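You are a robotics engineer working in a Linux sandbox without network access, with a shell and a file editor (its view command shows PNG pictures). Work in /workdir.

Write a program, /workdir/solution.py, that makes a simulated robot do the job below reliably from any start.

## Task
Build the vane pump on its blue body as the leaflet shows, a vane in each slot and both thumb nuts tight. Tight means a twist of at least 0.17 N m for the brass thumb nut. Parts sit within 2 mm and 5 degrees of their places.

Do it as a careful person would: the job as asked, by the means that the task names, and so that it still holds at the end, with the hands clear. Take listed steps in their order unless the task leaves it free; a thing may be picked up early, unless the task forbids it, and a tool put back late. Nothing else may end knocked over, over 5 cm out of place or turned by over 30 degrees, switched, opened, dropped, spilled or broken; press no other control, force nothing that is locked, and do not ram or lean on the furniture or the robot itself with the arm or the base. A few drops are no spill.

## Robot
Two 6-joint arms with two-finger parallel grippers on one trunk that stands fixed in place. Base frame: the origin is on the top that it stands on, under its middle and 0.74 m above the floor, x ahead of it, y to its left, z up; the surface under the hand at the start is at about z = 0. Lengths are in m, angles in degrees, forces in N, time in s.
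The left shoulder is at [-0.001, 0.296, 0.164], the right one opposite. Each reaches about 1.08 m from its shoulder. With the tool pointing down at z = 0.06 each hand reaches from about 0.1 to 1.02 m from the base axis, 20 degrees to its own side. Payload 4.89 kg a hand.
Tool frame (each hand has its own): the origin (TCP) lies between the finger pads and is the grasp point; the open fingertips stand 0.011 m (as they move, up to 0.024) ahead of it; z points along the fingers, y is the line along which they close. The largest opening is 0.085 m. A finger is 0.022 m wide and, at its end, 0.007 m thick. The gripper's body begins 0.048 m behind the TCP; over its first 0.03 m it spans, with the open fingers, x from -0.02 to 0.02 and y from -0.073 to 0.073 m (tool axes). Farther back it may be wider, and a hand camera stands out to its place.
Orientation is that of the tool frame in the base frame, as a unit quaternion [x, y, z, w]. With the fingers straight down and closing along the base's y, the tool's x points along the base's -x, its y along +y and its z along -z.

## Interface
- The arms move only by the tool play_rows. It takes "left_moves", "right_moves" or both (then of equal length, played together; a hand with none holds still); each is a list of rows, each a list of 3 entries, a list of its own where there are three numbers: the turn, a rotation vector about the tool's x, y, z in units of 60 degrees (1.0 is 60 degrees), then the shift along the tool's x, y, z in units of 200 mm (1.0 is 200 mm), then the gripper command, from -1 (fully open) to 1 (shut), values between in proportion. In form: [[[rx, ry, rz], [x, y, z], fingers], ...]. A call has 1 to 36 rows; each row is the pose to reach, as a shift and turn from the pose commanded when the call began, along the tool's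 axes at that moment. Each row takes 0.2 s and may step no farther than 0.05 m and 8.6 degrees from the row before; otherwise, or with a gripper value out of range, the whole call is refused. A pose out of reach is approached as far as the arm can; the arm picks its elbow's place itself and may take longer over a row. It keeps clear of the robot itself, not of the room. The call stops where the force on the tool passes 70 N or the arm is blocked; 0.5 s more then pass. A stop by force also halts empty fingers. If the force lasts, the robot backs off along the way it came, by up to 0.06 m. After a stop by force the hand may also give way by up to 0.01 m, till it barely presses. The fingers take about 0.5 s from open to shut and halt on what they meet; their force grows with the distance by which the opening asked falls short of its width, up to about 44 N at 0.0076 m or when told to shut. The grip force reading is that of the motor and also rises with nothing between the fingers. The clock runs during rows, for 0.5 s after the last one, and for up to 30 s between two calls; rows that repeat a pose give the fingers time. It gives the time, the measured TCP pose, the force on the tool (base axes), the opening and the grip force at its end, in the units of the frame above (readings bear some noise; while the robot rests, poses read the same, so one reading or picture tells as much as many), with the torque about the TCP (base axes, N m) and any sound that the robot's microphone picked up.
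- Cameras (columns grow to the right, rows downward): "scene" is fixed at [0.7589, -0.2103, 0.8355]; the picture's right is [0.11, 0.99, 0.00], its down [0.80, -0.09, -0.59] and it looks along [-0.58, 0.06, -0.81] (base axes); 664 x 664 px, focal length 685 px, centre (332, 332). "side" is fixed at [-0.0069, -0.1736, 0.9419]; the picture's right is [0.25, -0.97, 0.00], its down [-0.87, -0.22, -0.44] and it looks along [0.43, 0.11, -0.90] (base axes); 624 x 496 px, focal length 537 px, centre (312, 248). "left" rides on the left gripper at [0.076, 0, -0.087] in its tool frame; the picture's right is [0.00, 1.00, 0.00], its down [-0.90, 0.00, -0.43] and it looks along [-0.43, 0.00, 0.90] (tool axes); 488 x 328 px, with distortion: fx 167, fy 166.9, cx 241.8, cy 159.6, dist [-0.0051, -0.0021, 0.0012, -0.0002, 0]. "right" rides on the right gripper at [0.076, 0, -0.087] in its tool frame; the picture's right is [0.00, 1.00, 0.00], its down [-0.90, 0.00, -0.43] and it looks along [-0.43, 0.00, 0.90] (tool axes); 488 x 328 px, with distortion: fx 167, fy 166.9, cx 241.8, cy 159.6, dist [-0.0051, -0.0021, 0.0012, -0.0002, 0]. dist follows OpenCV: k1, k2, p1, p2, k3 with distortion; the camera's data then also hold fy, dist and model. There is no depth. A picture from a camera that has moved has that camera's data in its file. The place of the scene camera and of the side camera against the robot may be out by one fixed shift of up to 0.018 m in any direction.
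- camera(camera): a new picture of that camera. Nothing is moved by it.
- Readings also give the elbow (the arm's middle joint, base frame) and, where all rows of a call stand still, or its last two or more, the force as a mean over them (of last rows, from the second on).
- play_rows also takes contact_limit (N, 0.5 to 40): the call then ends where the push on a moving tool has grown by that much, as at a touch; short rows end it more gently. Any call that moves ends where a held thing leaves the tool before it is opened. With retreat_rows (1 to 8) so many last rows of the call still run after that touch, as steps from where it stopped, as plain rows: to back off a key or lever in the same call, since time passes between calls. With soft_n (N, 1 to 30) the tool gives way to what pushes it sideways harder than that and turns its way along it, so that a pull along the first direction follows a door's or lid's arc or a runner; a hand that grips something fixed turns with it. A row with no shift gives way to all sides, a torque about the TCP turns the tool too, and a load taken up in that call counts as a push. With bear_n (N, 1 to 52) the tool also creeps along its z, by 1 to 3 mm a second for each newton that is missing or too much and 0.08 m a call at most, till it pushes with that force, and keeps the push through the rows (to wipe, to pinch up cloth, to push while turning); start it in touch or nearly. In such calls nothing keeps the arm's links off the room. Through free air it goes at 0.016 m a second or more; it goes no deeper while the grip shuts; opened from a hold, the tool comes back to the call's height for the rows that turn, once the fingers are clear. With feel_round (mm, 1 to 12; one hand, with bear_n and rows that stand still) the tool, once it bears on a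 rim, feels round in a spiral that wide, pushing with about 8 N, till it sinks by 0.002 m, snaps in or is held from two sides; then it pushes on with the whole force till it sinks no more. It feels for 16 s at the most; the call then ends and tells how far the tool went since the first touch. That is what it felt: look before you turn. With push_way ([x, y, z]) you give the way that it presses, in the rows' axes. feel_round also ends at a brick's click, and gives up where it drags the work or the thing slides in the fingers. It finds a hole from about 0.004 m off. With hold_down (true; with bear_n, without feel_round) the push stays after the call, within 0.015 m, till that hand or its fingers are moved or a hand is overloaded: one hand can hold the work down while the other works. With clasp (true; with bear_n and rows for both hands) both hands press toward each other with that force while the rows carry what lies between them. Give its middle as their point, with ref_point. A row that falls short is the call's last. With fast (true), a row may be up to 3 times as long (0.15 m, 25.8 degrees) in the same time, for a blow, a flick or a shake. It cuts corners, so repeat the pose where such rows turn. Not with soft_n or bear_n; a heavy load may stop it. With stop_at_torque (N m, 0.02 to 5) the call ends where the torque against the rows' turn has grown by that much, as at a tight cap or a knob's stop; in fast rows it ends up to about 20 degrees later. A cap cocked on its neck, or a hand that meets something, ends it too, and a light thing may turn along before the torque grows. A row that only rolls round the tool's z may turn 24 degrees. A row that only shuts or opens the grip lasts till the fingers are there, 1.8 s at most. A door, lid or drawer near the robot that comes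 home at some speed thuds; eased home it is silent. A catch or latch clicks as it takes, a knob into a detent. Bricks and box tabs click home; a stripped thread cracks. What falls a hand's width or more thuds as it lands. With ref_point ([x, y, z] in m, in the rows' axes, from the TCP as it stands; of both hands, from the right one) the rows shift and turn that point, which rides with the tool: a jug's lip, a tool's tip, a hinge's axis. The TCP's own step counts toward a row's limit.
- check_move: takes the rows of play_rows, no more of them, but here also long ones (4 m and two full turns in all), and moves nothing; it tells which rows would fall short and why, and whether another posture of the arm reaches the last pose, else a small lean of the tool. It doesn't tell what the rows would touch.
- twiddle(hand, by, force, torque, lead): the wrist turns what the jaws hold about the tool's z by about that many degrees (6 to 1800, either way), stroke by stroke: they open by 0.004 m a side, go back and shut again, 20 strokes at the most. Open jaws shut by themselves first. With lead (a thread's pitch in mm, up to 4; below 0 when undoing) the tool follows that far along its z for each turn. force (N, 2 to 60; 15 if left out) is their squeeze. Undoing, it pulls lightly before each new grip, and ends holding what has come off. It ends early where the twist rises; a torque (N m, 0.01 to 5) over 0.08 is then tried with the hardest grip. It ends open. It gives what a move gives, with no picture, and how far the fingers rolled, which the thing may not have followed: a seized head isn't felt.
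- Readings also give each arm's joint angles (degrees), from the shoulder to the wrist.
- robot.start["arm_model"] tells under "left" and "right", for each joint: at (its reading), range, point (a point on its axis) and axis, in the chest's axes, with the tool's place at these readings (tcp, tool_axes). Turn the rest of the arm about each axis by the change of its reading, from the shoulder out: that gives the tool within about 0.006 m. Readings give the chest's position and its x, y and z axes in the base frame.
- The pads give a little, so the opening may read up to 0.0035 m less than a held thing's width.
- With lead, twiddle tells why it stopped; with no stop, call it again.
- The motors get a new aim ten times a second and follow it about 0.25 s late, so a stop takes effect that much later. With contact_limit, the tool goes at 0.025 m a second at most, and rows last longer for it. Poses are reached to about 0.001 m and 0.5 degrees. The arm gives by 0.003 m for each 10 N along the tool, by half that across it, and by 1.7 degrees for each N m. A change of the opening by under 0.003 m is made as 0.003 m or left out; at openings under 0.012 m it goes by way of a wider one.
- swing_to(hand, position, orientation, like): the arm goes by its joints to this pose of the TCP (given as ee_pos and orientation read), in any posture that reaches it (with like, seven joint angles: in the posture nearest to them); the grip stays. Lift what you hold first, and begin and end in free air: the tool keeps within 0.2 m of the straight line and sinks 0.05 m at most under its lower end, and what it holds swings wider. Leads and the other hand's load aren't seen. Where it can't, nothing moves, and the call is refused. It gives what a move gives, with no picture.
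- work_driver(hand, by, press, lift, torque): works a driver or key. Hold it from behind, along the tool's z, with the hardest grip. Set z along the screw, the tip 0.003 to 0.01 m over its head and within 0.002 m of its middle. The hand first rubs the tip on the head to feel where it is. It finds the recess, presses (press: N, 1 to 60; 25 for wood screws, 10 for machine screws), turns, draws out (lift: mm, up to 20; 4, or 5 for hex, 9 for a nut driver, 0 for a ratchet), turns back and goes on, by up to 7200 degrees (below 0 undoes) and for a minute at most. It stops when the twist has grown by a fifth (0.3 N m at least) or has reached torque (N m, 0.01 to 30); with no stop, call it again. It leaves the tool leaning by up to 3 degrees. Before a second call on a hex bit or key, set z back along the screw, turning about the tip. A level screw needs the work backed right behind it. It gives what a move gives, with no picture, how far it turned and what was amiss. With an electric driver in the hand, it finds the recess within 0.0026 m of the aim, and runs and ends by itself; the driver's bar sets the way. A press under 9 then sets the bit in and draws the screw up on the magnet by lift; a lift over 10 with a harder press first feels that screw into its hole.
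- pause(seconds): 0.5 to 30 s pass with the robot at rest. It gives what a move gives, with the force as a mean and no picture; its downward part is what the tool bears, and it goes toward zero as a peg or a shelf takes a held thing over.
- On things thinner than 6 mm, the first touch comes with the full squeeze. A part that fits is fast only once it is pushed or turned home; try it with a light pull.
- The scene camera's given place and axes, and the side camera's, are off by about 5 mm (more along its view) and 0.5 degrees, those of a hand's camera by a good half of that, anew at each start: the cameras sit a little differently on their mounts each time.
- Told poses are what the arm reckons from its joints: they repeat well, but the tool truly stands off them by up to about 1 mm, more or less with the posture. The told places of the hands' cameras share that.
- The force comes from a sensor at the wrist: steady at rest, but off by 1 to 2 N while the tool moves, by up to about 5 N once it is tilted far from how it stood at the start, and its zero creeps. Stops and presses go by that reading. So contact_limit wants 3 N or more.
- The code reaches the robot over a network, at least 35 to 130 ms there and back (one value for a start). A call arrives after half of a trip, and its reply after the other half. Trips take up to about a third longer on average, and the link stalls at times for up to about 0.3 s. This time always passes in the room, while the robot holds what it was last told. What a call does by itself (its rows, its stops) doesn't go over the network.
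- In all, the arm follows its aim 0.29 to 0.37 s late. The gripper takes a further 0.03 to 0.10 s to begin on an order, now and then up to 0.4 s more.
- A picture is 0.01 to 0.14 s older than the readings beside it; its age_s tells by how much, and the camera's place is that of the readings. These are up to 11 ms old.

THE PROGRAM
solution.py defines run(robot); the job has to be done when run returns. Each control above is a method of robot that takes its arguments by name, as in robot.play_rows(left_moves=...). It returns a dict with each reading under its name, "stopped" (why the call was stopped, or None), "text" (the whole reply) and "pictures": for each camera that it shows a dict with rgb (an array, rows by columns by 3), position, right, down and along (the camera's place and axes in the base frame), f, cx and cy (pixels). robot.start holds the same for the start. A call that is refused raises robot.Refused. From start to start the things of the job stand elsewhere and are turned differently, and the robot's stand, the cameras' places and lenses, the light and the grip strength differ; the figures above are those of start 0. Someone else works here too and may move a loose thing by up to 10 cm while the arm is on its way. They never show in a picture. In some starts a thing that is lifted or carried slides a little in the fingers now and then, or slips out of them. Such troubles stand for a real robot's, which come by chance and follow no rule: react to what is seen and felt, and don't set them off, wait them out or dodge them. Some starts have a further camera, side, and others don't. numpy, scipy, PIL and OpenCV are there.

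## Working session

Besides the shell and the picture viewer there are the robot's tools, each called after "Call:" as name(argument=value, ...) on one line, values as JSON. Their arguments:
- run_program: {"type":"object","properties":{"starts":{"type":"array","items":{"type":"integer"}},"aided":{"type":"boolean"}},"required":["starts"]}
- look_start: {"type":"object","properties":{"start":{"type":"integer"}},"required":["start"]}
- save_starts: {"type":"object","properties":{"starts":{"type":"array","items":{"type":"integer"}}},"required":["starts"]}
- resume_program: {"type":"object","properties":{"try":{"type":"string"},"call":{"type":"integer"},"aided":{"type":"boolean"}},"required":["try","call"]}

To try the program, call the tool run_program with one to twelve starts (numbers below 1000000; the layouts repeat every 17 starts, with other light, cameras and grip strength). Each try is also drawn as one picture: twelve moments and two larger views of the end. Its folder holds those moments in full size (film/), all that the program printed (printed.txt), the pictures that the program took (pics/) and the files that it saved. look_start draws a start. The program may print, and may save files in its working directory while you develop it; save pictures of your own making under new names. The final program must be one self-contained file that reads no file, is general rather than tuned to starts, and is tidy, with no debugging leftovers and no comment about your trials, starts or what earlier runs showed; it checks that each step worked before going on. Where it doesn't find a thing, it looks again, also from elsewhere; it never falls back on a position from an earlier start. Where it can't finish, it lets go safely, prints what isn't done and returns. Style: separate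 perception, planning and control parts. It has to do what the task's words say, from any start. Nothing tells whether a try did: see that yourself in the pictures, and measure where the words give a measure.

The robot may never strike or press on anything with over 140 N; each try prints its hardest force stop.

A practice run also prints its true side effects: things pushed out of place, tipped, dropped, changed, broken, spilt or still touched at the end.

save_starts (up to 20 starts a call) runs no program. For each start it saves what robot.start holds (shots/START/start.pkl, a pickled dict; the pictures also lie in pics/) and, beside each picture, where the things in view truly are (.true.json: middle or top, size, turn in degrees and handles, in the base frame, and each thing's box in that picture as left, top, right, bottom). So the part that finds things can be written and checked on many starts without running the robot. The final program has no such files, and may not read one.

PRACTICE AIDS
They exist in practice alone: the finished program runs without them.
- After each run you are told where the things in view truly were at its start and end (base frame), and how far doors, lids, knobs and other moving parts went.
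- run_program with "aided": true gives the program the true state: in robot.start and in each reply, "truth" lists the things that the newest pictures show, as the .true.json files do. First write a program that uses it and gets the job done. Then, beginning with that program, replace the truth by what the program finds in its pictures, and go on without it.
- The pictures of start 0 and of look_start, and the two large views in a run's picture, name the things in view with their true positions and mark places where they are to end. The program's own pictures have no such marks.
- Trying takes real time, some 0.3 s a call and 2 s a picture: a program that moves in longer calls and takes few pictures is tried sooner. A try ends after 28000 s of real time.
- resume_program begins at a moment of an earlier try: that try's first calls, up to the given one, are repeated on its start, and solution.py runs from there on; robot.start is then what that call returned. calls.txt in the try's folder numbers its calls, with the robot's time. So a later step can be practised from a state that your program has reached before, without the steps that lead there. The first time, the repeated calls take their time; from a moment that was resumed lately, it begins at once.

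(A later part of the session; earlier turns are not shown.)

```bash
cd /workdir/dev && sed -n 1,330p p5_job.py
```

```text
# ====================================================================================== THE JOB

THREAD_PITCH, NUT_TORQUE, NUT_TRIED, NUT_TIGHT = 1.25, 0.25, 0.215, 0.19
ATTEMPTS, HOME_WITHIN = 24, 1.6


class Hopeless(Exception):
    """The job can't be carried on."""


@dataclass(eq=False)
class Part:
    """A loose part. place is None while it is lost or carried, and slot is its pose in the holder while it stands there."""
    kind: Kind
    slot: np.ndarray = None
    place: np.ndarray = None
    last_place: np.ndarray = None
    trail: list = field(default_factory=list)
    failed_at: list = field(default_factory=list)
    mishaps: int = 0

    @property
    def standing(self):
        return self.place is not None and tilt_of(self.place) < 3

    def lose(self):
        if self.place is not None:
            self.last_place, self.trail = self.place, [transform(self.place, self.kind.solid.middle)[:2]]
            self.place = self.slot = None

    def doubt(self, place):
        """What speaks against a pose: the tries that have already failed there."""
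        middle = transform(place, self.kind.solid.middle)
        return 0.07 * sum(apart(middle, spot) < 8 for spot in self.failed_at)


class Bench:
    """The hands, and what is known of where things are. Each hand has its own pose of the body."""

    def __init__(self, robot):
        self.hands = [Hand(robot, "left"), Hand(robot, "right")]
        self.hand = self.hands[0]
        self.bodies = {}
        self.holder = None
        self.parts = [Part(kind, slot) for kind, slots in HOLDER_SLOTS.items() for slot in slots]
        self.parts += [Part(kind) for kind in (ROTORS, COVERS, RINGS, NUTS, NUTS)]
        self.fitted = {}

    @property
    def body(self):
        return self.bodies[self.hand]

    def use(self, hand):
        for other in self.hands:
            if other is not hand:
                other.park()
        hand.unpark()
        self.hand = hand

    def ready_hands(self):
        """The calibrated hands, the one at work first."""
        return sorted(self.bodies, key=lambda hand: hand is not self.hand)

    def pump(self):
        return [(BODY, ORIGIN)] + [(step.kind.solid, place) for step, place in self.fitted.items()]

    def kit(self):
        return [(HOLDER, ORIGIN)] + [(part.kind.solid, part.slot) for part in self.parts if part.slot is not None]

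    def things(self, *but):
        """All that is known to be on the bench, as (solid, pose) pairs."""
        things = [(solid, self.body @ place) for solid, place in self.pump()]
        things += [(part.kind.solid, part.place) for part in self.parts if part not in but and part.place is not None]
        return things + ([] if self.holder is None or HOLDER in but else [(HOLDER, self.holder)])

    def beside_kit(self):
        return self.things(HOLDER, *(part for part in self.parts if part.slot is not None))

    def set_holder(self, place):
        self.holder = place
        for part in self.parts:
            if part.slot is not None:
                part.place = None if place is None else place @ part.slot

    def empty_slots(self, kind):
        return [slot for slot in HOLDER_SLOTS.get(kind, [])
                if self.holder is not None and not any(part.slot is slot for part in self.parts)]

    def surfaces(self, spot, half):
        """The level surfaces within a square on which a part may come to rest, as centre, half width and height."""
        tops = [PLATE_TOP, BODY_TOP] + [{RINGS: RING_TOP, COVERS: COVER_TOP}[step.kind] for step in self.fitted
                                        if step.kind in (RINGS, COVERS)]
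        raised = [(self.body, 70, top) for top in tops] + [(self.holder, 85, HOLDER_TOP)] * (self.holder is not None)
        return [(spot, half, 0.0)] + [(spot, half, top) if half < size else (spot_of(frame), size, top)
                                      for frame, size, top in raised if apart(frame, spot) < half + size]

    def next_part(self, kind):
        """The part of this kind to go on with: one on the pump, else the easiest to take."""
        def order(part):
            on_pump = part.place is not None and apart(part.place, self.body) < 60
            return part.mishaps // 4, not on_pump, part.place is None, not part.standing, part.slot is not None

        return min((part for part in self.parts if part.kind is kind), key=order)


class Scout:
    """Finds things with the hands' cameras and keeps the bench up to date."""

    def __init__(self, bench):
        self.bench = bench

    def look_over(self, spot, heights, yaws, obstacles=()):
        """A picture of a spot, in a list, from the first of these heights at which the hand has room; else none."""
        hand = self.bench.hand
        tool = next((tool for height in heights for tool in viewpoints(hand, spot, height, yaws, obstacles)), None)
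        if tool is None:
            return []
        hand.set_opening(FULL_OPENING)
        hand.travel(at_height(tool, max(tool[2, 3], LOOK_HEIGHT)), TRAVEL_HEIGHT)
        if tool[2, 3] < LOOK_HEIGHT and hand.feel(tool, limit=6):
            hand.rise(15)
        return [hand.look()]

    def look_round(self, spot, heights=(LOOK_HEIGHT,), obstacles=()):
        """Pictures of a spot from three sides."""
        hand = self.bench.hand
        yaws = hand.heading(tool_pose(*spot, 0, 0)) + np.array([0, -25, 25])
        twists = (110, 0, -110) if hand.twist(hand.aim) > 0 else (-110, 0, 110)
        views = [view for twist in twists for view in self.look_over(spot, heights, yaws + twist, obstacles)]
        hand.rise_to(LOOK_HEIGHT)
        return views

    def calibrate(self, guess):
        """Fits the body and the camera's mount together; returns whether the pictures bear them out."""
        hand, views = self.bench.hand, []
        for tool in calibration_poses(hand, spot_of(guess)):
            hand.move(tool) if views else hand.travel(tool, TRAVEL_HEIGHT)
            views.append(hand.look())
        if len(views) < 4:
            return False
        pieces = [(BODY, ORIGIN)]
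        guess = search_poses(pieces, views[2:3], place_of(guess), 30, yaw_of(guess) + np.arange(-4, 5, 2), 1)[0][1]
        fit = fit_pose(pieces, guess, views, reaches=(5, 4, 3) + WIDE, calibrate=True)
        hand.mount.calibrated = True
        fit = fit_pose(pieces, fit.pose, views, reaches=NARROW, calibrate=True)
        dev("calibrated", hand.side, len(views), show(fit.pose), round(fit.score, 2), hand.mount.error.round(4))  # DEV
        if fit.score < 0.45:
            hand.mount.reset()
            return False
        self.bench.bodies[hand] = fit.pose
        return True

    def find_body(self):
        """Sweeps the bench till the body is found; returns the pictures round it."""
        bench = self.bench
        for x, hand in itertools.product((290, 220), bench.hands):
            bench.use(hand)
            views = [view for y in range(850, -451, -130)
                     for view in self.look_over(np.array([x, y * hand.outward]), (SURVEY_HEIGHT,), (-90, 90))]
            if any(self.calibrate(fit.pose) for fit in find_poses([(BODY, ORIGIN)], views, 360)[:2] if fit.score > 0.25):
                return [view for view in views if abs(view.middle[1] - bench.body[1, 3]) < 500]
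        raise Hopeless("the pump's body wasn't found")

    def survey(self):
        bench = self.bench
        for hand in sorted(bench.hands, key=lambda hand: -hand.tool[1, 3] * hand.outward):
            hand.park()
        views = self.find_body()
        self.find_holder(views)
        for part in bench.parts:
            if part.slot is None:
                self.pick_out(part, views)
        first, guess = bench.hand, bench.body
        for hand in bench.hands:
            if hand is not first and hand.may_reach(hand.upright(*place_of(guess))):
                bench.use(hand)
                if not self.calibrate(guess):
                    bench.use(first)

    def find_holder(self, views):
        bench = self.bench
        bench.set_holder(None)
        fits = find_poses(bench.kit(), views, 360, FLAT, bench.things())
        dev("kit", [(show(fit.pose), round(fit.score, 2)) for fit in fits[:2]])  # DEV
        if fits and fits[0].score > 0.33:
            bench.set_holder(fits[0].pose)

    def pick_out(self, part, views):
        kind, bench = part.kind, self.bench
        fits = find_poses([(kind.solid, ORIGIN)], views, kind.symmetry, kind.spread, bench.things(), 8)
        fits = [fit for fit in fits if apart(fit.pose, bench.body) < 520]
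        dev("found", kind.name, [(place_of(f.pose)[:2].round(), round(f.score, 2)) for f in fits[:3]])  # DEV
        if fits and fits[0].score > (0.6 if kind is NUTS else 0.42):
            part.place = fits[0].pose

    def locate(self, part, views):
        """Corrects the pose of a standing part from pictures taken on the way down to it."""
        bench, kind = self.bench, part.kind
        if part.slot is not None:
            fit = fit_pose(bench.kit(), bench.holder, views[-1:], FLAT, bench.beside_kit())
        else:
            fit = fit_pose([(kind.solid, ORIGIN)], part.place, views, kind.spread, bench.things(part))
        dev("  located", views[-1].index, show(fit.pose), round(fit.score, 2), round(fit.seen), true_note(kind, fit.pose @ (ORIGIN if part.slot is None else part.slot)))  # DEV
        if fit.score < (0.25 if kind.thin and part.slot is None else 0.35):
            raise Trouble(f"the {kind.name} isn't at its place")
        if part.slot is not None:
            bench.set_holder(fit.pose)
        else:
            part.place = fit.pose

    def confirm(self, part, place, views):
        """How well the pictures bear out a part about at this pose."""
        solid, others = part.kind.solid, self.bench.things(part)
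        spread = part.kind.spread if tilt_of(place) < 3 else FLAT
        return evidence(solid, fit_part(solid, place, views, spread, others, NARROW).pose, views, others)

    def take_stock(self, spot):
        """Looks round a spot, gives up the poses that no longer hold and finds the lost parts there."""
        bench, views = self.bench, []
        for hand in bench.ready_hands():
            if len(views) < 2 and 140 < length(spot - hand.base) < 930:
                bench.use(hand)
                views = self.look_round(spot)
        dev("  stock", spot.round(), [view.index for view in views])  # DEV
        if len(views) < 2:
            return
        if bench.holder is None:
            self.find_holder(views)
        elif apart(bench.holder, spot) < 170:
            fit = fit_pose(bench.kit(), bench.holder, views, FLAT, bench.beside_kit())
            dev("  holder", show(fit.pose), round(fit.score, 2))  # DEV
            bench.set_holder(fit.pose) if fit.score > 0.35 else self.find_holder(views)
        for part in bench.parts:
            if part.place is not None and apart(part.place, spot) < 110:
                fit = self.confirm(part, part.place, views)
                dev("   check", part.kind.name, spot_of(part.place).round(), round(fit.score, 2), round(fit.seen))  # DEV
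                if fit.score < 0.14 and fit.seen > 50:
                    part.lose()
        for part in bench.parts:
            if part.place is None and part.slot is None:
                self.find_in_place(part, views) or self.find_fallen(part, views, spot)

    def find_in_place(self, part, views):
        """Whether a lost part stands in the holder or where it last stood."""
        bench = self.bench
        for slot in bench.empty_slots(part.kind):
            fit = self.confirm(part, bench.holder @ slot, views)
            dev("   slot", part.kind.name, spot_of(fit.pose).round(), round(fit.score, 2), round(fit.seen))  # DEV
            if fit.score - part.doubt(fit.pose) / 2 > 0.19 and apart(fit.pose, bench.holder @ slot) < 2:
                part.place, part.slot = bench.holder @ slot, slot
                return True
        if part.last_place is not None and tilt_of(part.last_place) < 3:
            fit = self.confirm(part, part.last_place, views)
            dev("   last", part.kind.name, spot_of(fit.pose).round(), round(fit.score, 2), round(fit.seen))  # DEV
            if fit.score - part.doubt(fit.pose) > 0.6:
                part.place = fit.pose
        return part.place is not None

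    def find_fallen(self, part, views, spot):
        """Picks out the likeliest poses of a part that may lie anyhow, and makes sure from close by."""
        bench, kind = self.bench, part.kind
        others, tried = bench.things(), []

        def candidates(pictures, centre, half):
            fits = resting_fits(kind.solid, kind.attitudes, pictures, bench.surfaces(centre, half), others)
            fits = [Fit(fit.pose, fit.score - part.doubt(fit.pose), fit.seen) for fit in fits]
            dev("   fits", kind.name, [v.index for v in pictures], [(transform(f.pose, kind.solid.middle).round().astype(int).tolist(), round(tilt_of(f.pose)), round(f.score, 2), round(f.seen)) for f in fits[:4]], true_all(kind))  # DEV
            return sorted(fits, key=lambda fit: -fit.score)

        best = Fit(None, 0.36, 0.0)
        for fit in candidates(views, spot, 160):
            middle = transform(fit.pose, kind.solid.middle)[:2]
            if fit.score > max(0.25, best.score - 0.15) and len(tried) < 3 and all(apart(middle, t) > 30 for t in tried):
                tried.append(middle)
                close = self.look_round(middle, (45, 70, 100, LOOK_HEIGHT), others + [(kind.solid, fit.pose)])
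                best = max([best] + (candidates(close, middle, 35) if len(close) > 1 else [fit]), key=lambda f: f.score)
        if best.pose is not None:
            part.place = kind.righted(best.pose)
            dev("   => ", show(part.place), true_note(kind, part.place))  # DEV

    def search(self, part):
        bench = self.bench
        for _ in range(2):
            for spot in search_spots(part.trail or [spot_of(bench.body)], bench.body):
                self.take_stock(spot)
                if part.place is not None:
                    return
            part.failed_at.clear()
        raise Hopeless(f"a {part.kind.name} wasn't found")


class Fitter:
    """Moves the parts: takes them, seats them, stands up what has fallen and checks each step."""

    def __init__(self, bench, scout):
        self.bench, self.scout = bench, scout
        self.part = self.plan = None

    @property
    def hand(self):
        return self.bench.hand

    def holds(self):
        return self.plan is not None and -3.6 < self.hand.opening - self.plan.width < 2.0

    def first_possible(self, part, plans_of):
        """The first of the plans for either hand that the arm can carry out, or None."""
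        for hand in self.bench.ready_hands():
            for plan in itertools.islice(plans_of(hand), 60):
                self.bench.use(hand)
                if within_reach(plan, part.place):
                    dev("  plan", hand.side, "grasp", show(plan.grasp @ DOWN), "w", plan.width, "goal", show(plan.goal), "drop", plan.drop, "leans", round(lean_of(part.place @ plan.grasp)), round(lean_of(plan.goal @ plan.grasp)))  # DEV
                    return plan
        return None

    # ---- taking and letting go

    def grip(self, part, plan):
        hand, kind = self.hand, part.kind
        self.part, upright = part, part.standing and lean_of(plan.grasp) < 18
        hand.set_opening(plan.opening)
        hand.travel(at_height(part.place @ plan.grasp, LOOK_HEIGHT + 4), TRAVEL_HEIGHT)
        if part.standing:
            views = [hand.look()]
            self.scout.locate(part, views)
            close = shifted(part.place @ plan.grasp, z=kind.solid.height - kind.grip_height + 8)
            if close[2, 3] < LOOK_HEIGHT - 14:
                if hand.feel(close, limit=7):
```

```bash
cd /workdir/dev && sed -n 330,620p p5_job.py; cat e8.py; cat build.py; cat v.sh; cat data.py; ls
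```

```text
                if hand.feel(close, limit=7):
                    raise Trouble(f"something is in the way above the {kind.name}")
                self.scout.locate(part, views + [hand.look()])
        tool = hand.unturned(part.place @ plan.grasp, np.array([0, 0, fingertips(plan.width)]))
        over = at_height(tool, min(tool[2, 3] + 25, hand.aim[2, 3] - 4))
        if hand.feel(at_height(tool, hand.aim[2, 3] - 4), over, tool, limit=6):
            say(hand, f"touched {place_of(hand.tool) - place_of(tool)}")  # DEV
            if hand.tool[2, 3] > tool[2, 3] + 2:
                raise Trouble(f"the fingers met something beside the {kind.name}")
            hand.rise(1.0)
        self.plan = plan
        hand.set_opening(0)
        say(hand, "shut")  # DEV
        if not self.holds():
            raise Trouble(f"the {kind.name} isn't between the fingers")
        return upright

    def lift(self, part, plan):
        hand = self.hand
        part.lose()
        if hand.feel(shifted(hand.aim, z=16), limit=14):
            raise Trouble(f"the {part.kind.name} is stuck")
        hand.rise_to(plan.carrying_height)

    def recheck_grasp(self, plan, spread):
        """Looks at how a part sits in the fingers. Of a thin one they leave too little in sight."""
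        kind = plan.kind
        if not self.holds():
            raise Trouble(f"the {kind.name} has slipped out")
        if not kind.thin:
            view = self.hand.look()
            grip = pose(z=kind.grip_height, yaw=tool_yaw(plan.grasp))
            spread = spread[:5] + (spread[5] * bool(kind.symmetry),)
            fit = fit_pose([(kind.solid, inverse(grip))], plan.held @ grip, [view], spread, self.bench.things(self.part))
            dev("  in hand", view.index, show(inverse(plan.held @ grip) @ fit.pose), round(fit.score, 2), round(fit.seen), true_note(kind, plan.held))  # DEV
            if fit.score > 0.35:
                plan.grasp = grip @ inverse(fit.pose) @ view.tool
        else:  # DEV
            self.hand.look()  # DEV
            dev("  in hand", self.hand.view.index, true_note(kind, plan.held))  # DEV

    def let_go(self):
        hand, plan, self.plan = self.hand, self.plan, None
        if plan:
            hand.set_opening(plan.opening)
            say(hand, "opened")  # DEV
        hand.rise_to(max(LOOK_HEIGHT + 4, hand.aim[2, 3] + 28 * bool(plan)), step=15)

    def set_down(self, goal, margin=14.0):
        """Lowers the held part by feel, from this margin above its goal, and lets go."""
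        hand, plan = self.hand, self.plan
        tool = goal @ plan.grasp
        if apart(tool, hand.aim) > 10 or lean_of(tool) > lean_of(hand.aim) + 5 or lean_of(tool) < lean_of(hand.aim) - 5:
            hand.travel(shifted(tool, z=margin + 30), plan.carrying_height + margin - 14)
        hand.feel(at_height(tool, min(hand.aim[2, 3], tool[2, 3] + 4)), limit=4) or hand.push(shifted(tool, z=-4), 3)
        say(hand, f"set down {show(inverse(goal) @ plan.held)}")  # DEV
        if not self.holds():
            raise Trouble(f"the {plan.kind.name} has slipped out")
        self.part.place = plan.kind.righted(goal)
        self.let_go()

    def relocate(self, part, clear_way=True):
        """Brings a part to a free spot, upright if one grasp allows that. What is in its way is moved first."""
        bench, kind = self.bench, part.kind
        things = bench.things(part)
        spots = free_spots(bench.bodies, bench.body, kind.solid, part.place, things)[:8]
        for obstacles in (things, bench.things(*bench.parts))[:1 + clear_way]:
            grips = {hand: pinches(hand, kind, part.place, obstacles) for hand in bench.bodies}
            dev("  pinches", {hand.side: len(g) for hand, g in grips.items()}, "spots", len(spots))  # DEV
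            for tilt in (0,) if part.standing else (0, 90, 180):
                plan = self.first_possible(part, lambda hand: relocations(hand, kind, grips[hand], tilt, spots, things))
                if plan is None:
                    continue
                for other in bench.parts:
                    if other is not part and other.place is not None and clearance(
                            part.place @ plan.grasp, plan.opening, [(other.kind.solid, other.place)]) <= 0.4:
                        return self.relocate(other, clear_way=False)
                self.grip(part, plan)
                self.lift(part, plan)
                self.set_down(plan.goal)
                return self.scout.take_stock(transform(plan.goal, kind.solid.middle)[:2])
        raise Trouble(f"the {kind.name} is out of reach")

    def free_hand(self):
        """Sets down what the hand still holds, where it was taken or on a free spot, and lifts the hand clear."""
        bench, hand, part, plan = self.bench, self.hand, self.part, self.plan
        if plan and part.place is None:
            hand.settle()
            part.trail.append(spot_of(plan.held))
            if self.holds() and apart(plan.held, part.last_place) > 10:
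                hand.rise_to(plan.carrying_height + 20)
                things = bench.things()
                spots = free_spots(bench.bodies, bench.body, plan.kind.solid, hand.aim, things)[:8]
                hold = pose(yaw=tool_yaw(plan.grasp))
                plans = (other for tilt in (0, 90, 180)
                         for other in settings_down(hand, plan.kind, hold, plan.width, plan.grasp, tilt, spots, things))
                goal = next((other.goal for other in plans if hand.reaches(other.goal @ plan.grasp)), part.last_place)
                self.set_down(goal, 34)
            elif self.holds():
                self.set_down(part.last_place)
        self.let_go()

    # ---- seating

    def plan_fitting(self, step, part):
        bench = self.bench
        for leans in ((0,), (-8, 8, -16, 16)) if part.standing else ():
            plan = self.first_possible(part, lambda hand: fittings(
                hand, part.kind, part.place, bench.bodies[hand] @ step.seat, bench.things(part), leans))
            if plan:
                return plan
        return None

    def insert(self, step, plan):
        """Brings the held part over its seat and lowers it till the pump guides it."""
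        hand, kind, bottom = self.hand, step.kind, plan.goal[2, 3]

        def tool(height, turn=0.0):
            return hand.unturned(at_height(plan.goal @ pose(yaw=turn), height) @ plan.grasp, place_of(inverse(plan.grasp)))

        def guided():
            return plan.held[2, 3] <= step.guided

        above = tool(CLEAR_HEIGHT - 5)
        hand.move(at_height(above, hand.aim[2, 3]), above)
        for turn in (0, 15, -15, 30, 8, -8, 22, -22) if kind is ROTORS else (0, 0):
            hand.feel(tool(step.entry + 7, turn), limit=6)
            self.recheck_grasp(plan, (3, 0.3, 3, 0.5, 4, 3))
            touched = hand.feel(tool(step.entry + 2, turn), limit=6)
            dev("  before entry", touched, show(inverse(plan.goal) @ plan.held))  # DEV
            if kind is DOWELS:
                hand.push(tool(step.entry - 4), 5)
            elif not touched:
                hand.feel(tool(step.entry + 1, turn), tool(bottom + (plan.drop or -2), turn), limit=6, step=3)
            say(hand, f"inserted foot {show(inverse(plan.goal) @ plan.held)}")  # DEV
            if not guided():
                hand.bear(10, soft_n=1)
                say(hand, f"borne foot {show(inverse(plan.goal) @ plan.held)}")  # DEV
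            if not guided():
                hand.bear(12, feel_round=3)
                say(hand, f"felt round foot {show(inverse(plan.goal) @ plan.held)}")  # DEV
            if guided() and self.holds():
                if kind is DOWELS:
                    hand.push(tool(bottom + 3), 28)
                if turn:
                    hand.feel(tool(bottom + plan.drop), limit=10)
                return
            hand.rise(step.entry + 7 - plan.held[2, 3], step=6)
        raise Trouble(f"the {kind.name} doesn't go in")

    def tighten(self):
        """Runs a nut down, then tries it with the hardest grip and reads the twist."""
        hand = self.hand
        for _ in range(7):
            if hand.screw(1800, THREAD_PITCH, NUT_TORQUE):
                say(hand, "screwed")  # DEV
                hand.settle()
                rest, twist = hand.moment[2], 0.0
                hand.set_opening(0)
                for _ in range(10):
                    hand.play([hand.aim @ pose(yaw=1.5)] * 5)
                    twist = max(twist, hand.moment[2] - rest)
                    say(hand, f"tried {hand.moment[2] - rest:.2f}")  # DEV
                    if twist > NUT_TRIED:
                        break
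                if twist > NUT_TIGHT:
                    return
        raise Trouble("the thumb nut doesn't get tight")

    def press_home(self, step, part):
        """Sets the shut fingertips on a part and presses; it is home if they come down to the height of its top."""
        bench = self.bench
        for hand in bench.ready_hands():
            bench.use(hand)
            tool = plan_touch(hand, transform(bench.body @ step.seat, step.spot), bench.things())
            if tool is None:
                continue
            hand.set_opening(0)
            hand.travel(at_height(tool, LOOK_HEIGHT + 4), LOOK_HEIGHT + 4)
            tool = hand.unturned(tool, np.array([0, 0, fingertips(0)]))
            hand.feel(shifted(tool, z=15 if step.kind is DOWELS else 4), limit=5)
            for force in (50, 60) if step.kind is DOWELS else (8, 20):
                proud = hand.push(shifted(tool, z=-4), force) - 4
                say(hand, f"pressed, proud {proud:.2f}")  # DEV
                if proud < HOME_WITHIN:
                    break
            hand.rise_to(LOOK_HEIGHT + 4)
            if not -2.8 < proud < HOME_WITHIN:
                part.place = shifted(part.place, z=proud)
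                raise Trouble(f"the top of the {step.name} is felt {proud:+.1f} mm from its height")
            return
        raise Trouble(f"the {step.name} can't be reached to press it home")

    def inspect(self, step, part):
        """Makes sure by eye that a part is in its seat."""
        self.hand.set_opening(FULL_OPENING)
        spread = tuple(min(s, limit) for s, limit in zip(step.kind.spread, (0.5, 0.5, 0, 0, 0, 3)))
        fit = fit_pose([(step.kind.solid, ORIGIN)], part.place, [self.hand.look()], spread, self.bench.things(part), NARROW)
        dev("  inspected", self.hand.view.index, show(inverse(part.place) @ fit.pose), round(fit.score, 2), round(fit.seen), true_note(step.kind, part.place))  # DEV
        if not step.kind.thin and fit.score < 0.35:
            raise Trouble(f"the {step.name} isn't seen in its seat")

    def advance(self, step, part):
        """Does the next thing that a part needs; returns whether it is then fitted."""
        bench, kind = self.bench, part.kind
        self.part = part
        if part.place is None:
            self.scout.search(part)
        plan = self.plan_fitting(step, part)
        if plan is None:
            self.relocate(part)
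            return False
        self.grip(part, plan)
        if kind is SHAFTS and self.hand.opening > SHAFTS.width + 0.7:
            self.let_go()
            part.place, part.slot = SHAFT.flipped(part.place), None
            return False
        if not (kind is NUTS and apart(part.place, plan.goal) < 3):
            plan.grasp = centred(kind, inverse(part.place) @ self.hand.tool)
            self.recheck_grasp(plan, (1, 0.3, 0, 0, 0, 2))
            self.lift(part, plan)
            self.insert(step, plan)
        part.place = plan.goal
        seated = inverse(bench.body) @ plan.goal
        if kind is NUTS:
            self.tighten()
        self.let_go()
        self.press_home(step, part)
        self.inspect(step, part)
        bench.parts.remove(part)
        bench.fitted[step] = seated
        return True

    def recover(self):
        """After a mishap: frees the hand and looks at how things lie round the part."""
        part = self.part
        part.mishaps += 1
        if part.place is not None:
            part.failed_at.append(transform(part.place, part.kind.solid.middle))
        self.free_hand()
        part.lose()
        self.scout.take_stock(part.trail[0] if part.trail else spot_of(self.hand.tool))

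    def fit(self, step):
        upset = False
        for _ in range(ATTEMPTS):
            dev("==", step.name, "recover" * upset)  # DEV
            try:
                if upset:
                    self.recover()
                    upset = False
                if self.advance(step, self.bench.next_part(step.kind)):
                    return
            except Trouble as trouble:
                print(f"{step.name}: {trouble}.")
                say(self.hand, f"TROUBLE {trouble}")  # DEV
                upset = True
        raise Hopeless(f"the {step.name} couldn't be fitted")

    def withdraw(self):
        """Leaves the hand empty and well above the work."""
        for _ in range(3):
            try:
                self.free_hand()
                return self.hand.rise_to(260)
            except Trouble as trouble:
                print(f"Withdrawing: {trouble}.")


def run(robot):
    robot = _Spy(robot)  # DEV
    bench = Bench(robot)
    scout, steps = Scout(bench), leaflet_steps()
    fitter = Fitter(bench, scout)
    try:
        scout.survey()
        for step in steps:
            fitter.fit(step)
        print("The pump is built and both thumb nuts are tight.")
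    except (Hopeless, Trouble) as reason:
        print(f"Stopped: {reason}. Not done: {', '.join(step.name for step in steps if step not in bench.fitted)}.")
    except Exception:  # DEV
        print(traceback.format_exc())  # DEV
    finally:
        save_log()  # DEV
        fitter.withdraw()


_insert = Fitter.insert
DROPS = {}
def _dropping_insert(self, step, plan):
    hand = self.hand
    rng = DROPS.setdefault("rng", np.random.default_rng(int(abs(self.bench.body[0, 3] * 1000 + self.bench.body[1, 3] * 77))))
    todo = DROPS.setdefault("todo", ["dowel 1", "shaft", "vane 1", "vane 4", "thumb nut 1", ["cam ring", "rotor", "cover"][rng.integers(3)]])
    if step.name in todo:
        todo.remove(step.name)
        away = place_of(plan.goal) - place_of(plan.held)
        share = rng.uniform(0.15, 1.0) * max(0.2, 1 - (95 + step.kind.solid.radius) / length(away[:2]))
        poses = hand.between(hand.aim, shifted(hand.aim, away[0] * share, away[1] * share) @ pose(pitch=rng.uniform(-15, 15) * (step.kind.width < 25)), 25, 7)
        rows = hand.rows(poses)
        for row in rows[hand.side + "_moves"][-2:]: row[2] = -0.3 if step.kind.thin else -1
        hand.note(hand.robot.play_rows(**rows)); hand.follow(poses[-1])
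        hand.asked_opening = 50
        hand.set_opening(FULL_OPENING)
        hand.set_opening(0)
        dev("DROPPED", step.name, round(share, 2))
        raise Trouble("injected drop")
    return _insert(self, step, plan)
Fitter.insert = _dropping_insert
import sys, re
mode = sys.argv[1] if len(sys.argv) > 1 else 'dev'
parts = ['p1_shapes.py', 'p2_vision.py', 'p3_control.py', 'p4_planning.py', 'p5_job.py']
text = ''.join(open('/workdir/dev/' + p).read() for p in parts)
clean = ''.join(l for l in text.splitlines(True) if not l.rstrip().endswith('# DEV'))
open('/workdir/dev/lib.py', 'w').write(clean)
if mode == 'final':
    text = clean
else:
    text += open('/workdir/dev/devlog.py').read() + ''.join(open('/workdir/dev/' + p).read() for p in sys.argv[2:])
compile(text, 'solution.py', 'exec')
open('/workdir/solution.py', 'w').write(text)
print(mode, len(text.splitlines()), 'lines')
#!/bin/bash
# usage: v.sh run [from-pattern] [to-pattern]
cat /workdir/runs/$1/dev.txt | grep -v "^\[{" | grep -v "  push " | sed 's/: p=.* F=/ F=/; s/array//g; s/np.float64//g; s/ M=\[[^]]*\]//; s/  */ /g; s/\[ /[/g; s/ \]/]/g' | cut -c1-${W:-170} | if [ -n "$2" ]; then sed -n "/$2/,/${3:-zzzz}/p"; else cat; fi
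import sys, pickle, glob, cv2, numpy as np
sys.path.insert(0, '/workdir/dev')
def load(run):
    L = pickle.load(open(f'/workdir/runs/{run}/log.pkl', 'rb'))
    for e in L:
        if e['pic']['rgb'].ndim < 3: e['pic']['rgb'] = cv2.imdecode(e['pic']['rgb'], 1)
    return L
SURVEY = {0: '018_start0', **{s: f'019_start{s}' for s in range(1, 9)}, **{s: f'020_start{s}' for s in range(9, 17)}}
ba.py
base.py
build.py
cam.py
data.py
devlog.py
dm.py
dz.py
e1.py
e2.py
e3.py
e4.py
e5.py
e6.py
e7.py
e8.py
lay.py
layouts.py
lib.py
m1.py
m2.py
m3.py
mont.py
old_p1.py
old_p2.py
old_p3.py
old_p4.py
old_p5.py
p1_shapes.py
p2_vision.py
p3_control.py
p4_planning.py
p5_job.py
proto.py
proto2.py
proto3.py
proto4.py
protolib.py
slides.py
t1.py
t2.py
t3.py
t4.py
t5.py
t6.py
t7.py
tools.py
v.sh
v1.py
```

```bash
cd /workdir/dev && cat devlog.py; cat t4.py; cat t6.py; cat dz.py; W=260 ./v.sh 030_start5 | head -150
```

```text
# ---- development only
import pickle, time as _time, traceback
LOG = []
TRUTH = [None]
_note = Hand.note
def _logged_note(self, reply):
    self.last_text = reply.get("text", "")
    return _note(self, reply)
Hand.note = _logged_note
def log_picture(side, r, opening, mount):
    pic = dict(r["pictures"][side])
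    pic["rgb"] = cv2.imencode(".png", pic["rgb"])[1]
    LOG.append(dict(side=side, pic=pic, opening=opening, mount=None if mount is None else mount.error.copy(),
                    calibrated=mount is not None and mount.calibrated, truth=r.get("truth"), notes=[], time=r.get("time_s")))
    TRUTH[0] = r.get("truth")
class _Spy:
    def __init__(self, robot):
        self._robot, self.hands = robot, {}
    def __getattr__(self, name):
        return getattr(self._robot, name)
    def camera(self, camera):
        r = self._robot.camera(camera=camera)
        hand = self.hands.get(camera)
        log_picture(camera, r, hand.opening if hand else None, hand.mount if hand else None)
        return r
_init = Hand.__init__
def _logged_init(self, robot, side):
    robot.hands[side] = self
    _init(self, robot, side)
Hand.__init__ = _logged_init
_vinit = View.__init__
def _logged_vinit(self, *a, **k):
    _vinit(self, *a, **k)
    self.index = len(LOG) - 1
View.__init__ = _logged_vinit
DEV = open("dev.txt", "w")
def dev(*a):
    print(*a, file=DEV, flush=True)
def say(hand, what):
    r = hand.reply
    extra = [l for l in r.get("text", "").split("\n") if not l.startswith(("left_", "right_", "chest", "time", "left joints", "right joints"))]
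    dev(f"{r['time_s']:7.1f} {hand.side[0]} {what}: p={place_of(hand.tool).round(2)} yaw={tool_yaw(hand.tool):.2f} F={hand.force} M={hand.moment} w={hand.opening:.1f} g={r[hand.side + '_finger_force']}", [e[:200] for e in extra] or "")
def show(frame):
    return f"{place_of(frame).round(2)} {Rotation.from_matrix(frame[:3,:3]).as_euler('ZYX', degrees=True).round(2)}"
def save_log():
    pickle.dump(LOG, open("log.pkl", "wb"))
np.set_printoptions(suppress=True, linewidth=200)
NAMES = {"dowel": "pump dowel", "shaft": "hex drive shaft", "cam ring": "black cam ring", "rotor": "slotted rotor", "vane": "carbon vane", "cover": "pump cover", "thumb nut": "brass thumb nut"}
def true_note(kind, place):
    things = [t for t in TRUTH[0] or [] if t["name"] == NAMES[kind.name]]
    if not things: return "T-"
    mid = transform(place, [0, 2.75 if kind.name in ("cam ring", "cover") else 0, kind.solid.height / 2])
    t = min(things, key=lambda t: length(np.array(t["centre"]) * 1000 - mid))
    return f"T d={(np.array(t['centre']) * 1000 - mid).round(1)} yaw={wrapped(t['yaw'] - yaw_of(place), kind.symmetry or 1):.0f} tilt={t['tilt']}"
def true_all(kind):
    return "T " + str([(np.round(np.array(t["centre"]) * 1000).astype(int).tolist(), t["tilt"]) for t in TRUTH[0] or [] if t["name"] == NAMES[kind.name] and (t["tilt"] > 2 or kind is not VANES)])
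from data import *
from lib import *
import time
np.set_printoptions(suppress=True, linewidth=200)
N={"dowel": "pump dowel", "shaft": "hex drive shaft", "cam ring": "black cam ring", "rotor": "slotted rotor", "vane": "carbon vane", "cover": "pump cover", "thumb nut": "brass thumb nut"}
SOL={"dowel":DOWEL,"shaft":SHAFT,"cam ring":RING,"rotor":ROTOR,"vane":VANE,"cover":COVER,"thumb nut":NUT}
UP=ORIGIN;SIDE=pose(pitch=90);OVER=pose(pitch=180)
ATT={"dowel":[(UP,0),(SIDE,180)],"shaft":[(UP,60),(SIDE,360)],"cam ring":[(UP,360),(OVER,360)],"rotor":[(UP,60),(SIDE,180)],"vane":[(UP,180),(pose(roll=90),180),(SIDE,180)],"cover":[(UP,360),(OVER,360)],"thumb nut":[(UP,0),(OVER,0),(SIDE,360)]}
def mk(e):
    m=Mount(); m.error=e['mount'].copy(); m.calibrated=True
    return View(e['pic'],m,e['opening'])
def tplace(k,t):
    p=pose(*(np.array(t['centre'])*1000),t['yaw'])
    return p@pose(0,-2.75 if k in('cam ring','cover') else 0,-SOL[k].height/2)
def events(run):
    L=load(run); lying=[]
    for i,e in enumerate(L):
        for n in e['notes']:
            if n[0]=='drop': yield L,i,n
if __name__=='__main__':
  for run in sys.argv[1:]:
    lying=[]; saved=[]
    for L,i,(_,k,first,spot,body,holder) in events(run):
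        views=[mk(e) for e in L[first:i+1]]
        if not views or not L[i]['truth']: continue
        before=[t for t in L[first-1]['truth'] or [] if t['name']==N[k]]
        now=[t for t in L[i]['truth'] if t['name']==N[k]]
        moved=max(now,key=lambda t:min([length(np.array(t['centre'])-b['centre']) for b in before] or [1]))
        others=[(BODY,body),(HOLDER,holder)]+lying
        for kk,nn in N.items():
            others+=[(SOL[kk],tplace(kk,t)) for t in L[i]['truth'] if t['name']==nn and t is not moved and t['tilt']<4]
        slots={'dowel':HOLDER_DOWELS,'shaft':[HOLDER_SHAFT],'vane':HOLDER_VANES}.get(k,[])
        t0=time.time()
        areas=[(spot,170,0),(place_of(holder)[:2],85,14),(place_of(body)[:2],70,7.5),(place_of(body)[:2],55,40)]
        fits=resting_fits(SOL[k],ATT[k],views,areas,others)
        sl=[evidence(SOL[k],fit_part(SOL[k],holder@s,views,(.5,.5,0,0,0,0),others,NARROW).pose,views,others) for s in slots if all(length(place_of(holder@s)-place_of(p))>4 for _,p in others[2:])]
        print('     slots',[round(f.score,2) for f in sl]) if sl else 0
        fits=[f for f in sl if f.score>0.3]+fits
        c=np.array(moved['centre'])*1000
        err=lambda f: length(transform(f.pose,SOL[k].middle+[0,2.75*(k in('cam ring','cover')),0])-c)
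        good=[f for f in fits if err(f)<4.5]; bad=[f for f in fits if err(f)>=7]
        g=good[0] if good else None
        print(run[4:],first,k,c.round().astype(int),moved['tilt'],'dist',round(length(c[:2]-spot)),'| true',g and f'{g.score:.2f} n{g.seen:.0f} e{err(g):.1f} tilt{tilt_of(g.pose):.0f}','| false',bad and f'{bad[0].score:.2f} n{bad[0].seen:.0f} {transform(bad[0].pose,SOL[k].middle).round()} t{tilt_of(bad[0].pose):.0f}',f'{time.time()-t0:.0f}s','' if g and g is fits[0] else '<<<<',flush=True)
        if g and moved['tilt']>=4: lying.append((SOL[k],g.pose)); saved.append((k,g.pose,[(next(n for n,v in [*SOL.items(),('body',BODY),('holder',HOLDER)] if v is s),p) for s,p in others]))
    pickle.dump(saved,open(f'/tmp/lying_{run}.pkl','wb'))
from t4 import *
def setup(run, want):
    for L,i,(_,k,first,spot,body,holder) in events(run):
        if first!=want: continue
        views=[mk(e) for e in L[first:i+1]]
        before=[t for t in L[first-1]['truth'] or [] if t['name']==N[k]]
        now=[t for t in L[i]['truth'] if t['name']==N[k]]
        moved=max(now,key=lambda t:min([length(np.array(t['centre'])-b['centre']) for b in before] or [1]))
        others=[(BODY,body),(HOLDER,holder)]
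        for kk,nn in N.items():
            others+=[(SOL[kk],tplace(kk,t)) for t in L[i]['truth'] if t['name']==nn and t is not moved and t['tilt']<4]
        return k,views,moved,others,body,holder
if __name__=='__main__':
    for run,want in [('029_start2',46),('029_start2',75),('029_start14',55),('029_start5',69)]:
        k,views,moved,others,body,holder=setup(run,want)
        f=fit_part(SOL[k],tplace(k,moved),views,FLAT,others)
        bl=[v.without(others) for v in views]
        g=fit_pose([(SOL[k],ORIGIN)],f.pose,bl,FLAT,others,())
        print(k,f.score,f.seen,g.score,g.seen,colour_share(SOL[k],f.pose,views,others),gap_below(SOL[k],f.pose,others))
    ims=[v.rgb*(0.4+0.6*v.free()[...,None]) for v in bl[:2]]
    cv2.imwrite('/tmp/a.png',cv2.resize(np.vstack(ims).astype(np.uint8)[...,::-1],None,fx=2,fy=2))
from data import *
import lib
from lib import *
def mk(e):
    m=Mount(); m.error=e['mount'].copy(); m.calibrated=True
    return View(e['pic'],m,e['opening'])
def crop(e,xyz,half=30,z=3):
    v=mk(e); u=v.project(np.array([xyz],float))[0]
    im=cv2.copyMakeBorder(e['pic']['rgb'],200,200,200,200,0)
    x,y=np.clip(np.round(u),-100,550).astype(int)+200
    c=im[y-half:y+half,x-half:x+half]
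    if c.shape[:2]!=(2*half,2*half): c=np.zeros((2*half,2*half,3),np.uint8)
    return cv2.resize(c,None,fx=z,fy=z,interpolation=cv2.INTER_CUBIC)
if __name__=='__main__':
    cases=[('029_start12',55,(197,-78,18)),('029_start12',49,(179,-29,3)),('029_start14',66,(350,-198,7)),('029_start2',58,(248,-22,18)),('029_start5',46,(200,-1,7)),('029_start5',58,(248,15,12)),('029_start9',34,(337,-28,11)),('029_start9',58,(213,-66,10)),('029_start9',46,(186,-227,27)),('029_start2',34,(504,110,11)),('029_start15',75,(238,-194,38)),('029_start5',28,(279,28,51))]
    Ls={}
    rows=[]
    for r,i,p in cases:
        L=Ls.setdefault(r,load(r))
        rows.append(np.hstack([crop(L[i+k],p,33,3) for k in range(3)]))
    cv2.imwrite('/tmp/a.png',np.vstack([np.hstack(rows[i:i+2]) for i in range(0,12,2)])[...,::-1])
calibrated left 6 [290.4 55.42 0.] [-89.97 0. 0.] 0.74 [1.6823 2.4549 4.094 0.001 0.0002 0.0054]
kit [('[254.47 -138.02 0.] [-81.79 0. 0.]', (0.66)), ('[201.1 -145.72 0.] [98.34 0. 0.]', 0.39)]
found rotor [(([182., 288.]), 0.82), (([253., -433.]), 0.32), (([252., -414.]), 0.32)]
found cover [(([343., 251.]), 0.8), (([142., 28.]), (0.34)), (([167., 23.]), 0.32)]
found cam ring [(([151., 35.]), 0.77), (([251., -438.]), 0.28), (([178., 39.]), 0.26)]
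found thumb nut [(([385., 20.]), 0.81), (([312., -268.]), 0.81), (([345., -330.]), 0.42)]
found thumb nut [(([312., -268.]), 0.81), (([345., -330.]), 0.42), (([344., -419.]), 0.4)]
calibrated right 6 [289.67 53.49 0.] [-89.98 0. 0.] 0.8 [0.3196 3.568 -1.8605 -0.0023 -0.0021 -0.0015]
== dowel 1 
 plan right grasp [0. 0. 58.47] [150. -0. 0.] w 7.8 goal [332.52 69.1 26.] [-89.98 0. 0.] drop 0 leans 0 0
 located 25 [253.43 -140.65 0.] [-81.84 0. 0.] 0.66 455 T d=[0.8 1.5 0.] yaw=-0 tilt=0
 located 26 [253.45 -140.58 0.] [-81.86 0. 0.] 0.64 439 T d=[0.8 1.4 0.] yaw=-0 tilt=0
 166.5 r shut F=[1.1 0.1 -0.4] w=8.0 g=42.9 
 in hand 27 T d=[0.4 1.3 0.] yaw=-0 tilt=0
DROPPED dowel 1 0.09
 174.3 r TROUBLE injected drop F=[0.5 -0.5 -0.3] w=0.0 g=34.2 
== dowel 1 recover
 177.1 r opened F=[0.7 -0.4 -0.5] w=24.1 g=0.0 
 stock [286. -87.] [28, 29, 30]
 holder [253.56 -140.46 0.] [-81.81 0. 0.] 0.71
 check dowel [300. -182.] 0.51 108
 check shaft [293. -135.] 0.46 298
 check vane [239. -94.] 0.59 141
 check vane [246. -142.] 0.66 139
 check vane [252. -189.] 0.72 127
 check vane [201. -100.] 0.71 141
 check vane [208. -147.] 0.81 94
 slot dowel [287. -86.] 0.04 159
 last dowel [287. -86.] 0.04 159
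 fits dowel [28, 29, 30] [([288, -79, 38], 0, (0.28), 178), ([230, 24, 32], 0, (0.22), 118), ([156, -21, 24], 0, (0.22), 93), ([305, 33, 44], 90, (0.21), 68)] T [([289, -78, 38], 0), ([300, -181, 29], 0)]
 fits dowel [31, 32, 33] [([288, -79, 38], 0, (0.27), 177), ([288, -79, 38], 1, (0.24), 177)] T [([289, -78, 38], 0), ([300, -181, 29], 0)]
 plan right grasp [0. 0. 58.47] [150. -0. 0.] w 7.8 goal [332.52 69.1 26.] [-89.98 0. 0.] drop 0 leans 0 0
 located 34 [253.23 -140.37 0.] [-81.93 0. 0.] 0.77 397 T d=[0.4 1.3 0.] yaw=-0 tilt=0
 located 35 [253.12 -140.29 0.] [-81.9 0. 0.] 0.7 351 T d=[0.5 1.2 0.] yaw=-0 tilt=0
 240.2 r shut F=[0.3 0. 0.4] w=8.0 g=42.8 
 in hand 36 T d=[0.9 1.1 -0.2] yaw=-0 tilt=0
 in hand 37 T d=[-0.1 1. -0.] yaw=-0 tilt=0
 before entry False [0.38 0.45 15.99] [0.2 -0.25 0.08]
 257.7 r inserted foot [0.13 0.35 11.69] [0.1 -0.31 -0.02] F=[0.1 1.1 0.3] w=8.0 g=43.3 
 275.1 r opened F=[0.7 0.8 -0.5] w=23.1 g=0.1 
 312.5 r pressed, proud -1.08 F=[0.2 0.9 0.5] w=0.0 g=32.8 
 inspected 38 [0.1 -0.12 0.] [-0. 0. 0.] 0.56 26 T d=[0.5 1.9 0.] yaw=-0 tilt=1
== dowel 2 
 stock [286. -87.] [39, 40, 41]
 holder [253.38 -140.62 0.] [-81.92 0. 0.] 0.73
 check shaft [293. -135.] 0.46 297
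 check vane [239. -94.] 0.6 141
 check vane [245. -142.] 0.68 139
 check vane [252. -189.] 0.73 127
 check vane [201. -100.] 0.76 141
 check vane [208. -147.] 0.81 94
 slot dowel [287. -87.] 0.03 159
 slot dowel [300. -182.] 0.06 102
 last dowel [287. -87.] 0.04 159
 fits dowel [39, 40, 41] [([265, -11, 4], 88, (0.49), 110), ([288, -80, 38], 0, (0.28), 178), ([229, 25, 32], 0, (0.24), 118), ([156, -21, 24], 0, (0.22), 94)] T [([289, -78, 38], 0), ([333, 71, 50], 1)]
 fits dowel [42, 43, 44] [([262, -9, 4], 90, 0.54, 78), ([286, -9, 4], 90, 0.47, 70), ([285, 3, 44], 90, (0.11), 104), ([259, 20, 64], 0, (0.11), 74)] T [([289, -78, 38], 0), ([333, 71, 50], 1)]
 => [238.17 -9.03 3.72] [-0.21 90. 0.] T d=[26.8 -68.9 34.3] yaw=0 tilt=0
 pinches {'left': 0, 'right': 0} spots 8
 pinches {'left': 0, 'right': 0} spots 8
 366.2 r TROUBLE the dowel is out of reach F=[0.2 0.6 -0.2] w=85.1 g=0.1 
== dowel 2 recover
 stock [262. -9.] [45, 46, 47]
 holder [253.68 -140.79 0.] [-81.99 0. 0.] 0.74
 check vane [239. -94.] 0.7 140
 check vane [201. -100.] 0.7 92
 slot dowel [284. -87.] 0.05 149
 slot dowel [300. -183.] 0.0 0
 fits dowel [45, 46, 47] [([289, -80, 38], 0, (0.5), 178), ([272, 55, 44], 90, (0.24), 170), ([150, -23, 4], 90, 0.21, 159), ([272, 55, 45], 86, (0.2), 170)] T [([289, -78, 38], 0), ([333, 71, 50], 1)]
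 fits dowel [48, 49, 50] [([288, -80, 38], 0, (0.27), 177), ([288, -79, 36], 1, (0.21), 165)] T [([289, -78, 38], 0), ([333, 71, 50], 1)]
 stock [262. -9.] [51, 52, 53]
 holder [253.55 -140.71 0.] [-81.96 0. 0.] 0.74
 check vane [239. -94.] 0.7 140
 check vane [201. -100.] 0.75 92
 slot dowel [285. -88.] 0.04 154
 slot dowel [300. -183.] 0.0 0
 fits dowel [51, 52, 53] [([288, -80, 38], 0, (0.46), 178), ([134, -25, 4], 90, 0.31, 128), ([145, -25, 4], 90, 0.27, 146), ([143, -25, 4], 91, 0.22, 142)] T [([289, -78, 38], 0), ([333, 71, 50], 1)]
 fits dowel [54, 55, 56] [([288, -80, 38], 0, (0.29), 178), ([288, -79, 37], 1, (0.26), 177)] T [([289, -78, 38], 0), ([333, 71, 50], 1)]
 fits dowel [57, 58, 59] [([114, 5, 4], 90, 0.23, 138), ([124, -4, 4], 90, 0.21, 132), ([163, -12, 4], 90, 0.15, 136)] T [([289, -78, 38], 0), ([333, 71, 50], 1)]
 stock [280. -97.] [60, 61, 62]
 holder [253.31 -140.52 0.] [-81.92 0. 0.] 0.72
 check shaft [293. -135.] 0.44 307
 check vane [239. -94.] 0.6 140
 check vane [245. -142.] 0.59 141
 check vane [252. -189.] 0.74 140
 check vane [201. -99.] 0.71 140
 check vane [208. -147.] 0.68 126
 slot dowel [286. -87.] 0.04 156
 slot dowel [300. -183.] 0.04 128
 fits dowel [60, 61, 62] [([255, -10, 4], 91, 0.49, 98), ([255, -10, 4], 93, (0.49), 104), ([288, -79, 38], 0, (0.34), 178), ([289, -8, 11], 90, (0.27), 166)] T [([289, -78, 38], 0), ([333, 71, 50], 1)]
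 fits dowel [63, 64, 65] [([265, -6, 11], 90, (0.23), 162), ([270, -6, 11], 90, (0.28), 162), ([276, -6, 11], 90, (0.26), 166), ([288, -6, 11], 90, (0.26), 166)] T [([289, -78, 38], 0), ([333, 71, 50], 1)]
 fits dowel [66, 67, 68] [([288, -80, 38], 0, (0.27), 178), ([288, -79, 37], 1, (0.25), 177)] T [([289, -78, 38], 0), ([333, 71, 50], 1)]
 fits dowel [69, 70, 71] [([276, -6, 11], 90, (0.26), 166), ([254, -10, 11], 90, (0.18), 168), ([285, -5, 11], 90, (0.16), 164), ([323, -10, 32], 0, (0.11), 178)] T [([289, -78, 38], 0), ([333, 71, 50], 1)]
 stock [130. 53.] [72, 73, 74]
 check cam ring [151. 35.] 0.78 1513
 slot dowel [284. -85.] 0.09 94
 slot dowel [300. -182.] 0.0 0
 fits dowel [72, 73, 74] [([289, -80, 38], 0, 0.78, 97), ([285, -77, 39], 11, (0.63), 116), ([283, -75, 38], 0, 0.56, 114), ([-28, 37, 4], 90, 0.44, 90)] T [([289, -78, 38], 0), ([333, 71, 50], 1)]
 fits dowel [75, 76, 77] [([288, -80, 38], 0, (0.26), 177), ([288, -79, 37], 2, (0.21), 165)] T [([289, -78, 38], 0), ([333, 71, 50], 1)]
 fits dowel [78, 79] [([3, 28, 4], 90, 0.51, 106), ([-7, 28, 4], 90, 0.48, 106), ([-14, 28, 4], 90, 0.47, 105), ([-15, 28, 7], 85, 0.41, 110)] T [([289, -78, 38], 0), ([333, 71, 50], 1)]
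 fits dowel [80, 81] [([-30, 24, 4], 90, 0.5, 82), ([-29, 24, 5], 84, 0.45, 82), ([-35, 37, 4], 90, 0.42, 70), ([-27, 22, 24], 9, (0.4), 51)] T [([289, -78, 38], 0), ([333, 71, 50], 1)]
 => [-20.72 28. 3.72] [-0.47 90. 0.] T d=[285.7 -105.8 34.3] yaw=0 tilt=0
 pinches {'left': 34, 'right': 33} spots 8
 pinches {'left': 34, 'right': 33} spots 8
 771.2 r TROUBLE the dowel is out of reach F=[1.2 0.5 -0.3] w=85.1 g=0.0 
== dowel 2 recover
 stock [3. 28.] [82, 83]
 slot dowel [286. -87.] 0.01 4
 slot dowel [300. -182.] 0.0 0
 fits dowel [82, 83] [([-30, 37, 4], 90, 0.47, 113), ([-72, -9, 24], 0, (0.45), 60), ([10, 40, 4], 90, 0.44, 113), ([-19, 41, 4], 90, 0.44, 113)] T [([289, -78, 38], 0), ([333, 71, 50], 1)]
 fits dowel [84, 85] [([2, 27, 4], 90, 0.43, 106), ([-2, 28, 6], 92, 0.41, 107), ([2, 28, 6], 92, 0.41, 108), ([-5, 28, 4], 90, 0.46, 106)] T [([289, -78, 38], 0), ([333, 71, 50], 1)]
 fits dowel [86, 87] [([18, 10, 4], 90, 0.59, 64), ([18, 10, 5], 94, 0.55, 64), ([-15, 34, 4], 90, 0.42, 64), ([-16, 34, 7], 84, 0.41, 62)] T [([289, -78, 38], 0), ([333, 71, 50], 1)]
 => [-6.2 9.73 3.72] [-0.05 90. 0.] T d=[271.2 -87.7 34.3] yaw=0 tilt=0
 pinches {'left': 36, 'right': 36} spots 8
 pinches {'left': 36, 'right': 36} spots 8
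 923.9 r TROUBLE the dowel is out of reach F=[1.2 0.2 -0.1] w=85.1 g=0.1 
== dowel 2 recover
 stock [18. 10.] [88, 89]
 slot dowel [285. -87.] 0.06 21
 slot dowel [300. -182.] 0.0 0
 fits dowel [88, 89] [([-117, -34, 4], 90, 0.57, 60), ([-108, -34, 4], 90, 0.56, 60), ([-102, -34, 4], 90, 0.54, 60), ([-91, -34, 4], 90, 0.53, 60)] T [([289, -78, 38], 0), ([333, 71, 50], 1)]
 => [-141.27 -33.52 3.72] [-0.68 90. 0.] T d=[406.3 -44.2 34.3] yaw=-0 tilt=0
 pinches {'left': 55, 'right': 55} spots 8
 pinches {'left': 55, 'right': 55} spots 8
 1061.0 r TROUBLE the dowel is out of reach F=[0.1 0.4 0.5] w=85.1 g=0.1 
== dowel 2 recover
 stock [-117. -34.] []
 stock [-117. -34.] []
 stock [130. -95.] [90, 91, 92]
 holder [253.6 -140.48 0.] [-81.99 0. 0.] 0.78
 check vane [239. -94.] 0.8 130
 check vane [201. -99.] 0.79 130
 check vane [208. -147.] 0.67 112
 slot dowel [287. -88.] 0.07 53
 slot dowel [296. -182.] 0.02 96
 fits dowel [90, 91, 92] [([-28, -13, 4], 90, 0.59, 119), ([-27, -15, 8], 99, 0.54, 119), ([290, -79, 38], 0, 0.45, 40), ([-3, -25, 4], 90, 0.4, 119)] T [([289, -78, 38], 0), ([333, 71, 50], 1)]
 fits dowel [94, 95, 96] [([288, -79, 37], 1, (0.33), 127), ([288, -79, 38], 0, (0.33), 129), ([316, -86, 4], 90, 0.2, 80), ([316, -86, 4], 88, 0.15, 80)] T [([289, -78, 38], 0), ([333, 71, 50], 1)]
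 => [-52.18 -12.98 3.72] [0.13 90. 0.] T d=[317.2 -65.1 34.3] yaw=-0 tilt=0
 pinches {'left': 33, 'right': 33} spots 8
 pinches {'left': 33, 'right': 33} spots 8
 1260.3 r TROUBLE the dowel is out of reach F=[0.1 0.8 -0.1] w=85.1 g=0.1 
== dowel 2 recover
 stock [-28. -13.] [98]
 stock [-28. -13.] [100]
 stock [130. 55.] [101, 102, 103]
 check cam ring [151. 35.] 0.79 1512
 slot dowel [288. -88.] 0.08 95
 slot dowel [300. -182.] 0.0 0
 fits dowel [101, 102, 103] [([290, -80, 38], 0, 0.77, 94), ([285, -77, 39], 11, (0.61), 112), ([283, -75, 38], 0, 0.55, 112), ([-10, 46, 4], 90, 0.46, 109)] T [([289, -78, 38], 0), ([333, 71, 50], 1)]
 fits dowel [104, 105, 106] [([288, -80, 38], 0, (0.28), 177), ([288, -79, 37], 1, (0.25), 177)] T [([289, -78, 38], 0), ([333, 71, 50], 1)]
 fits dowel [107, 108] [([4, 25, 4], 90, 0.25, 77), ([24, 27, 7], 82, 0.31, 113), ([16, 26, 4], 90, 0.31, 88), ([-3, 26, 4], 90, 0.22, 67)] T [([289, -78, 38], 0), ([333, 71, 50], 1)]
```

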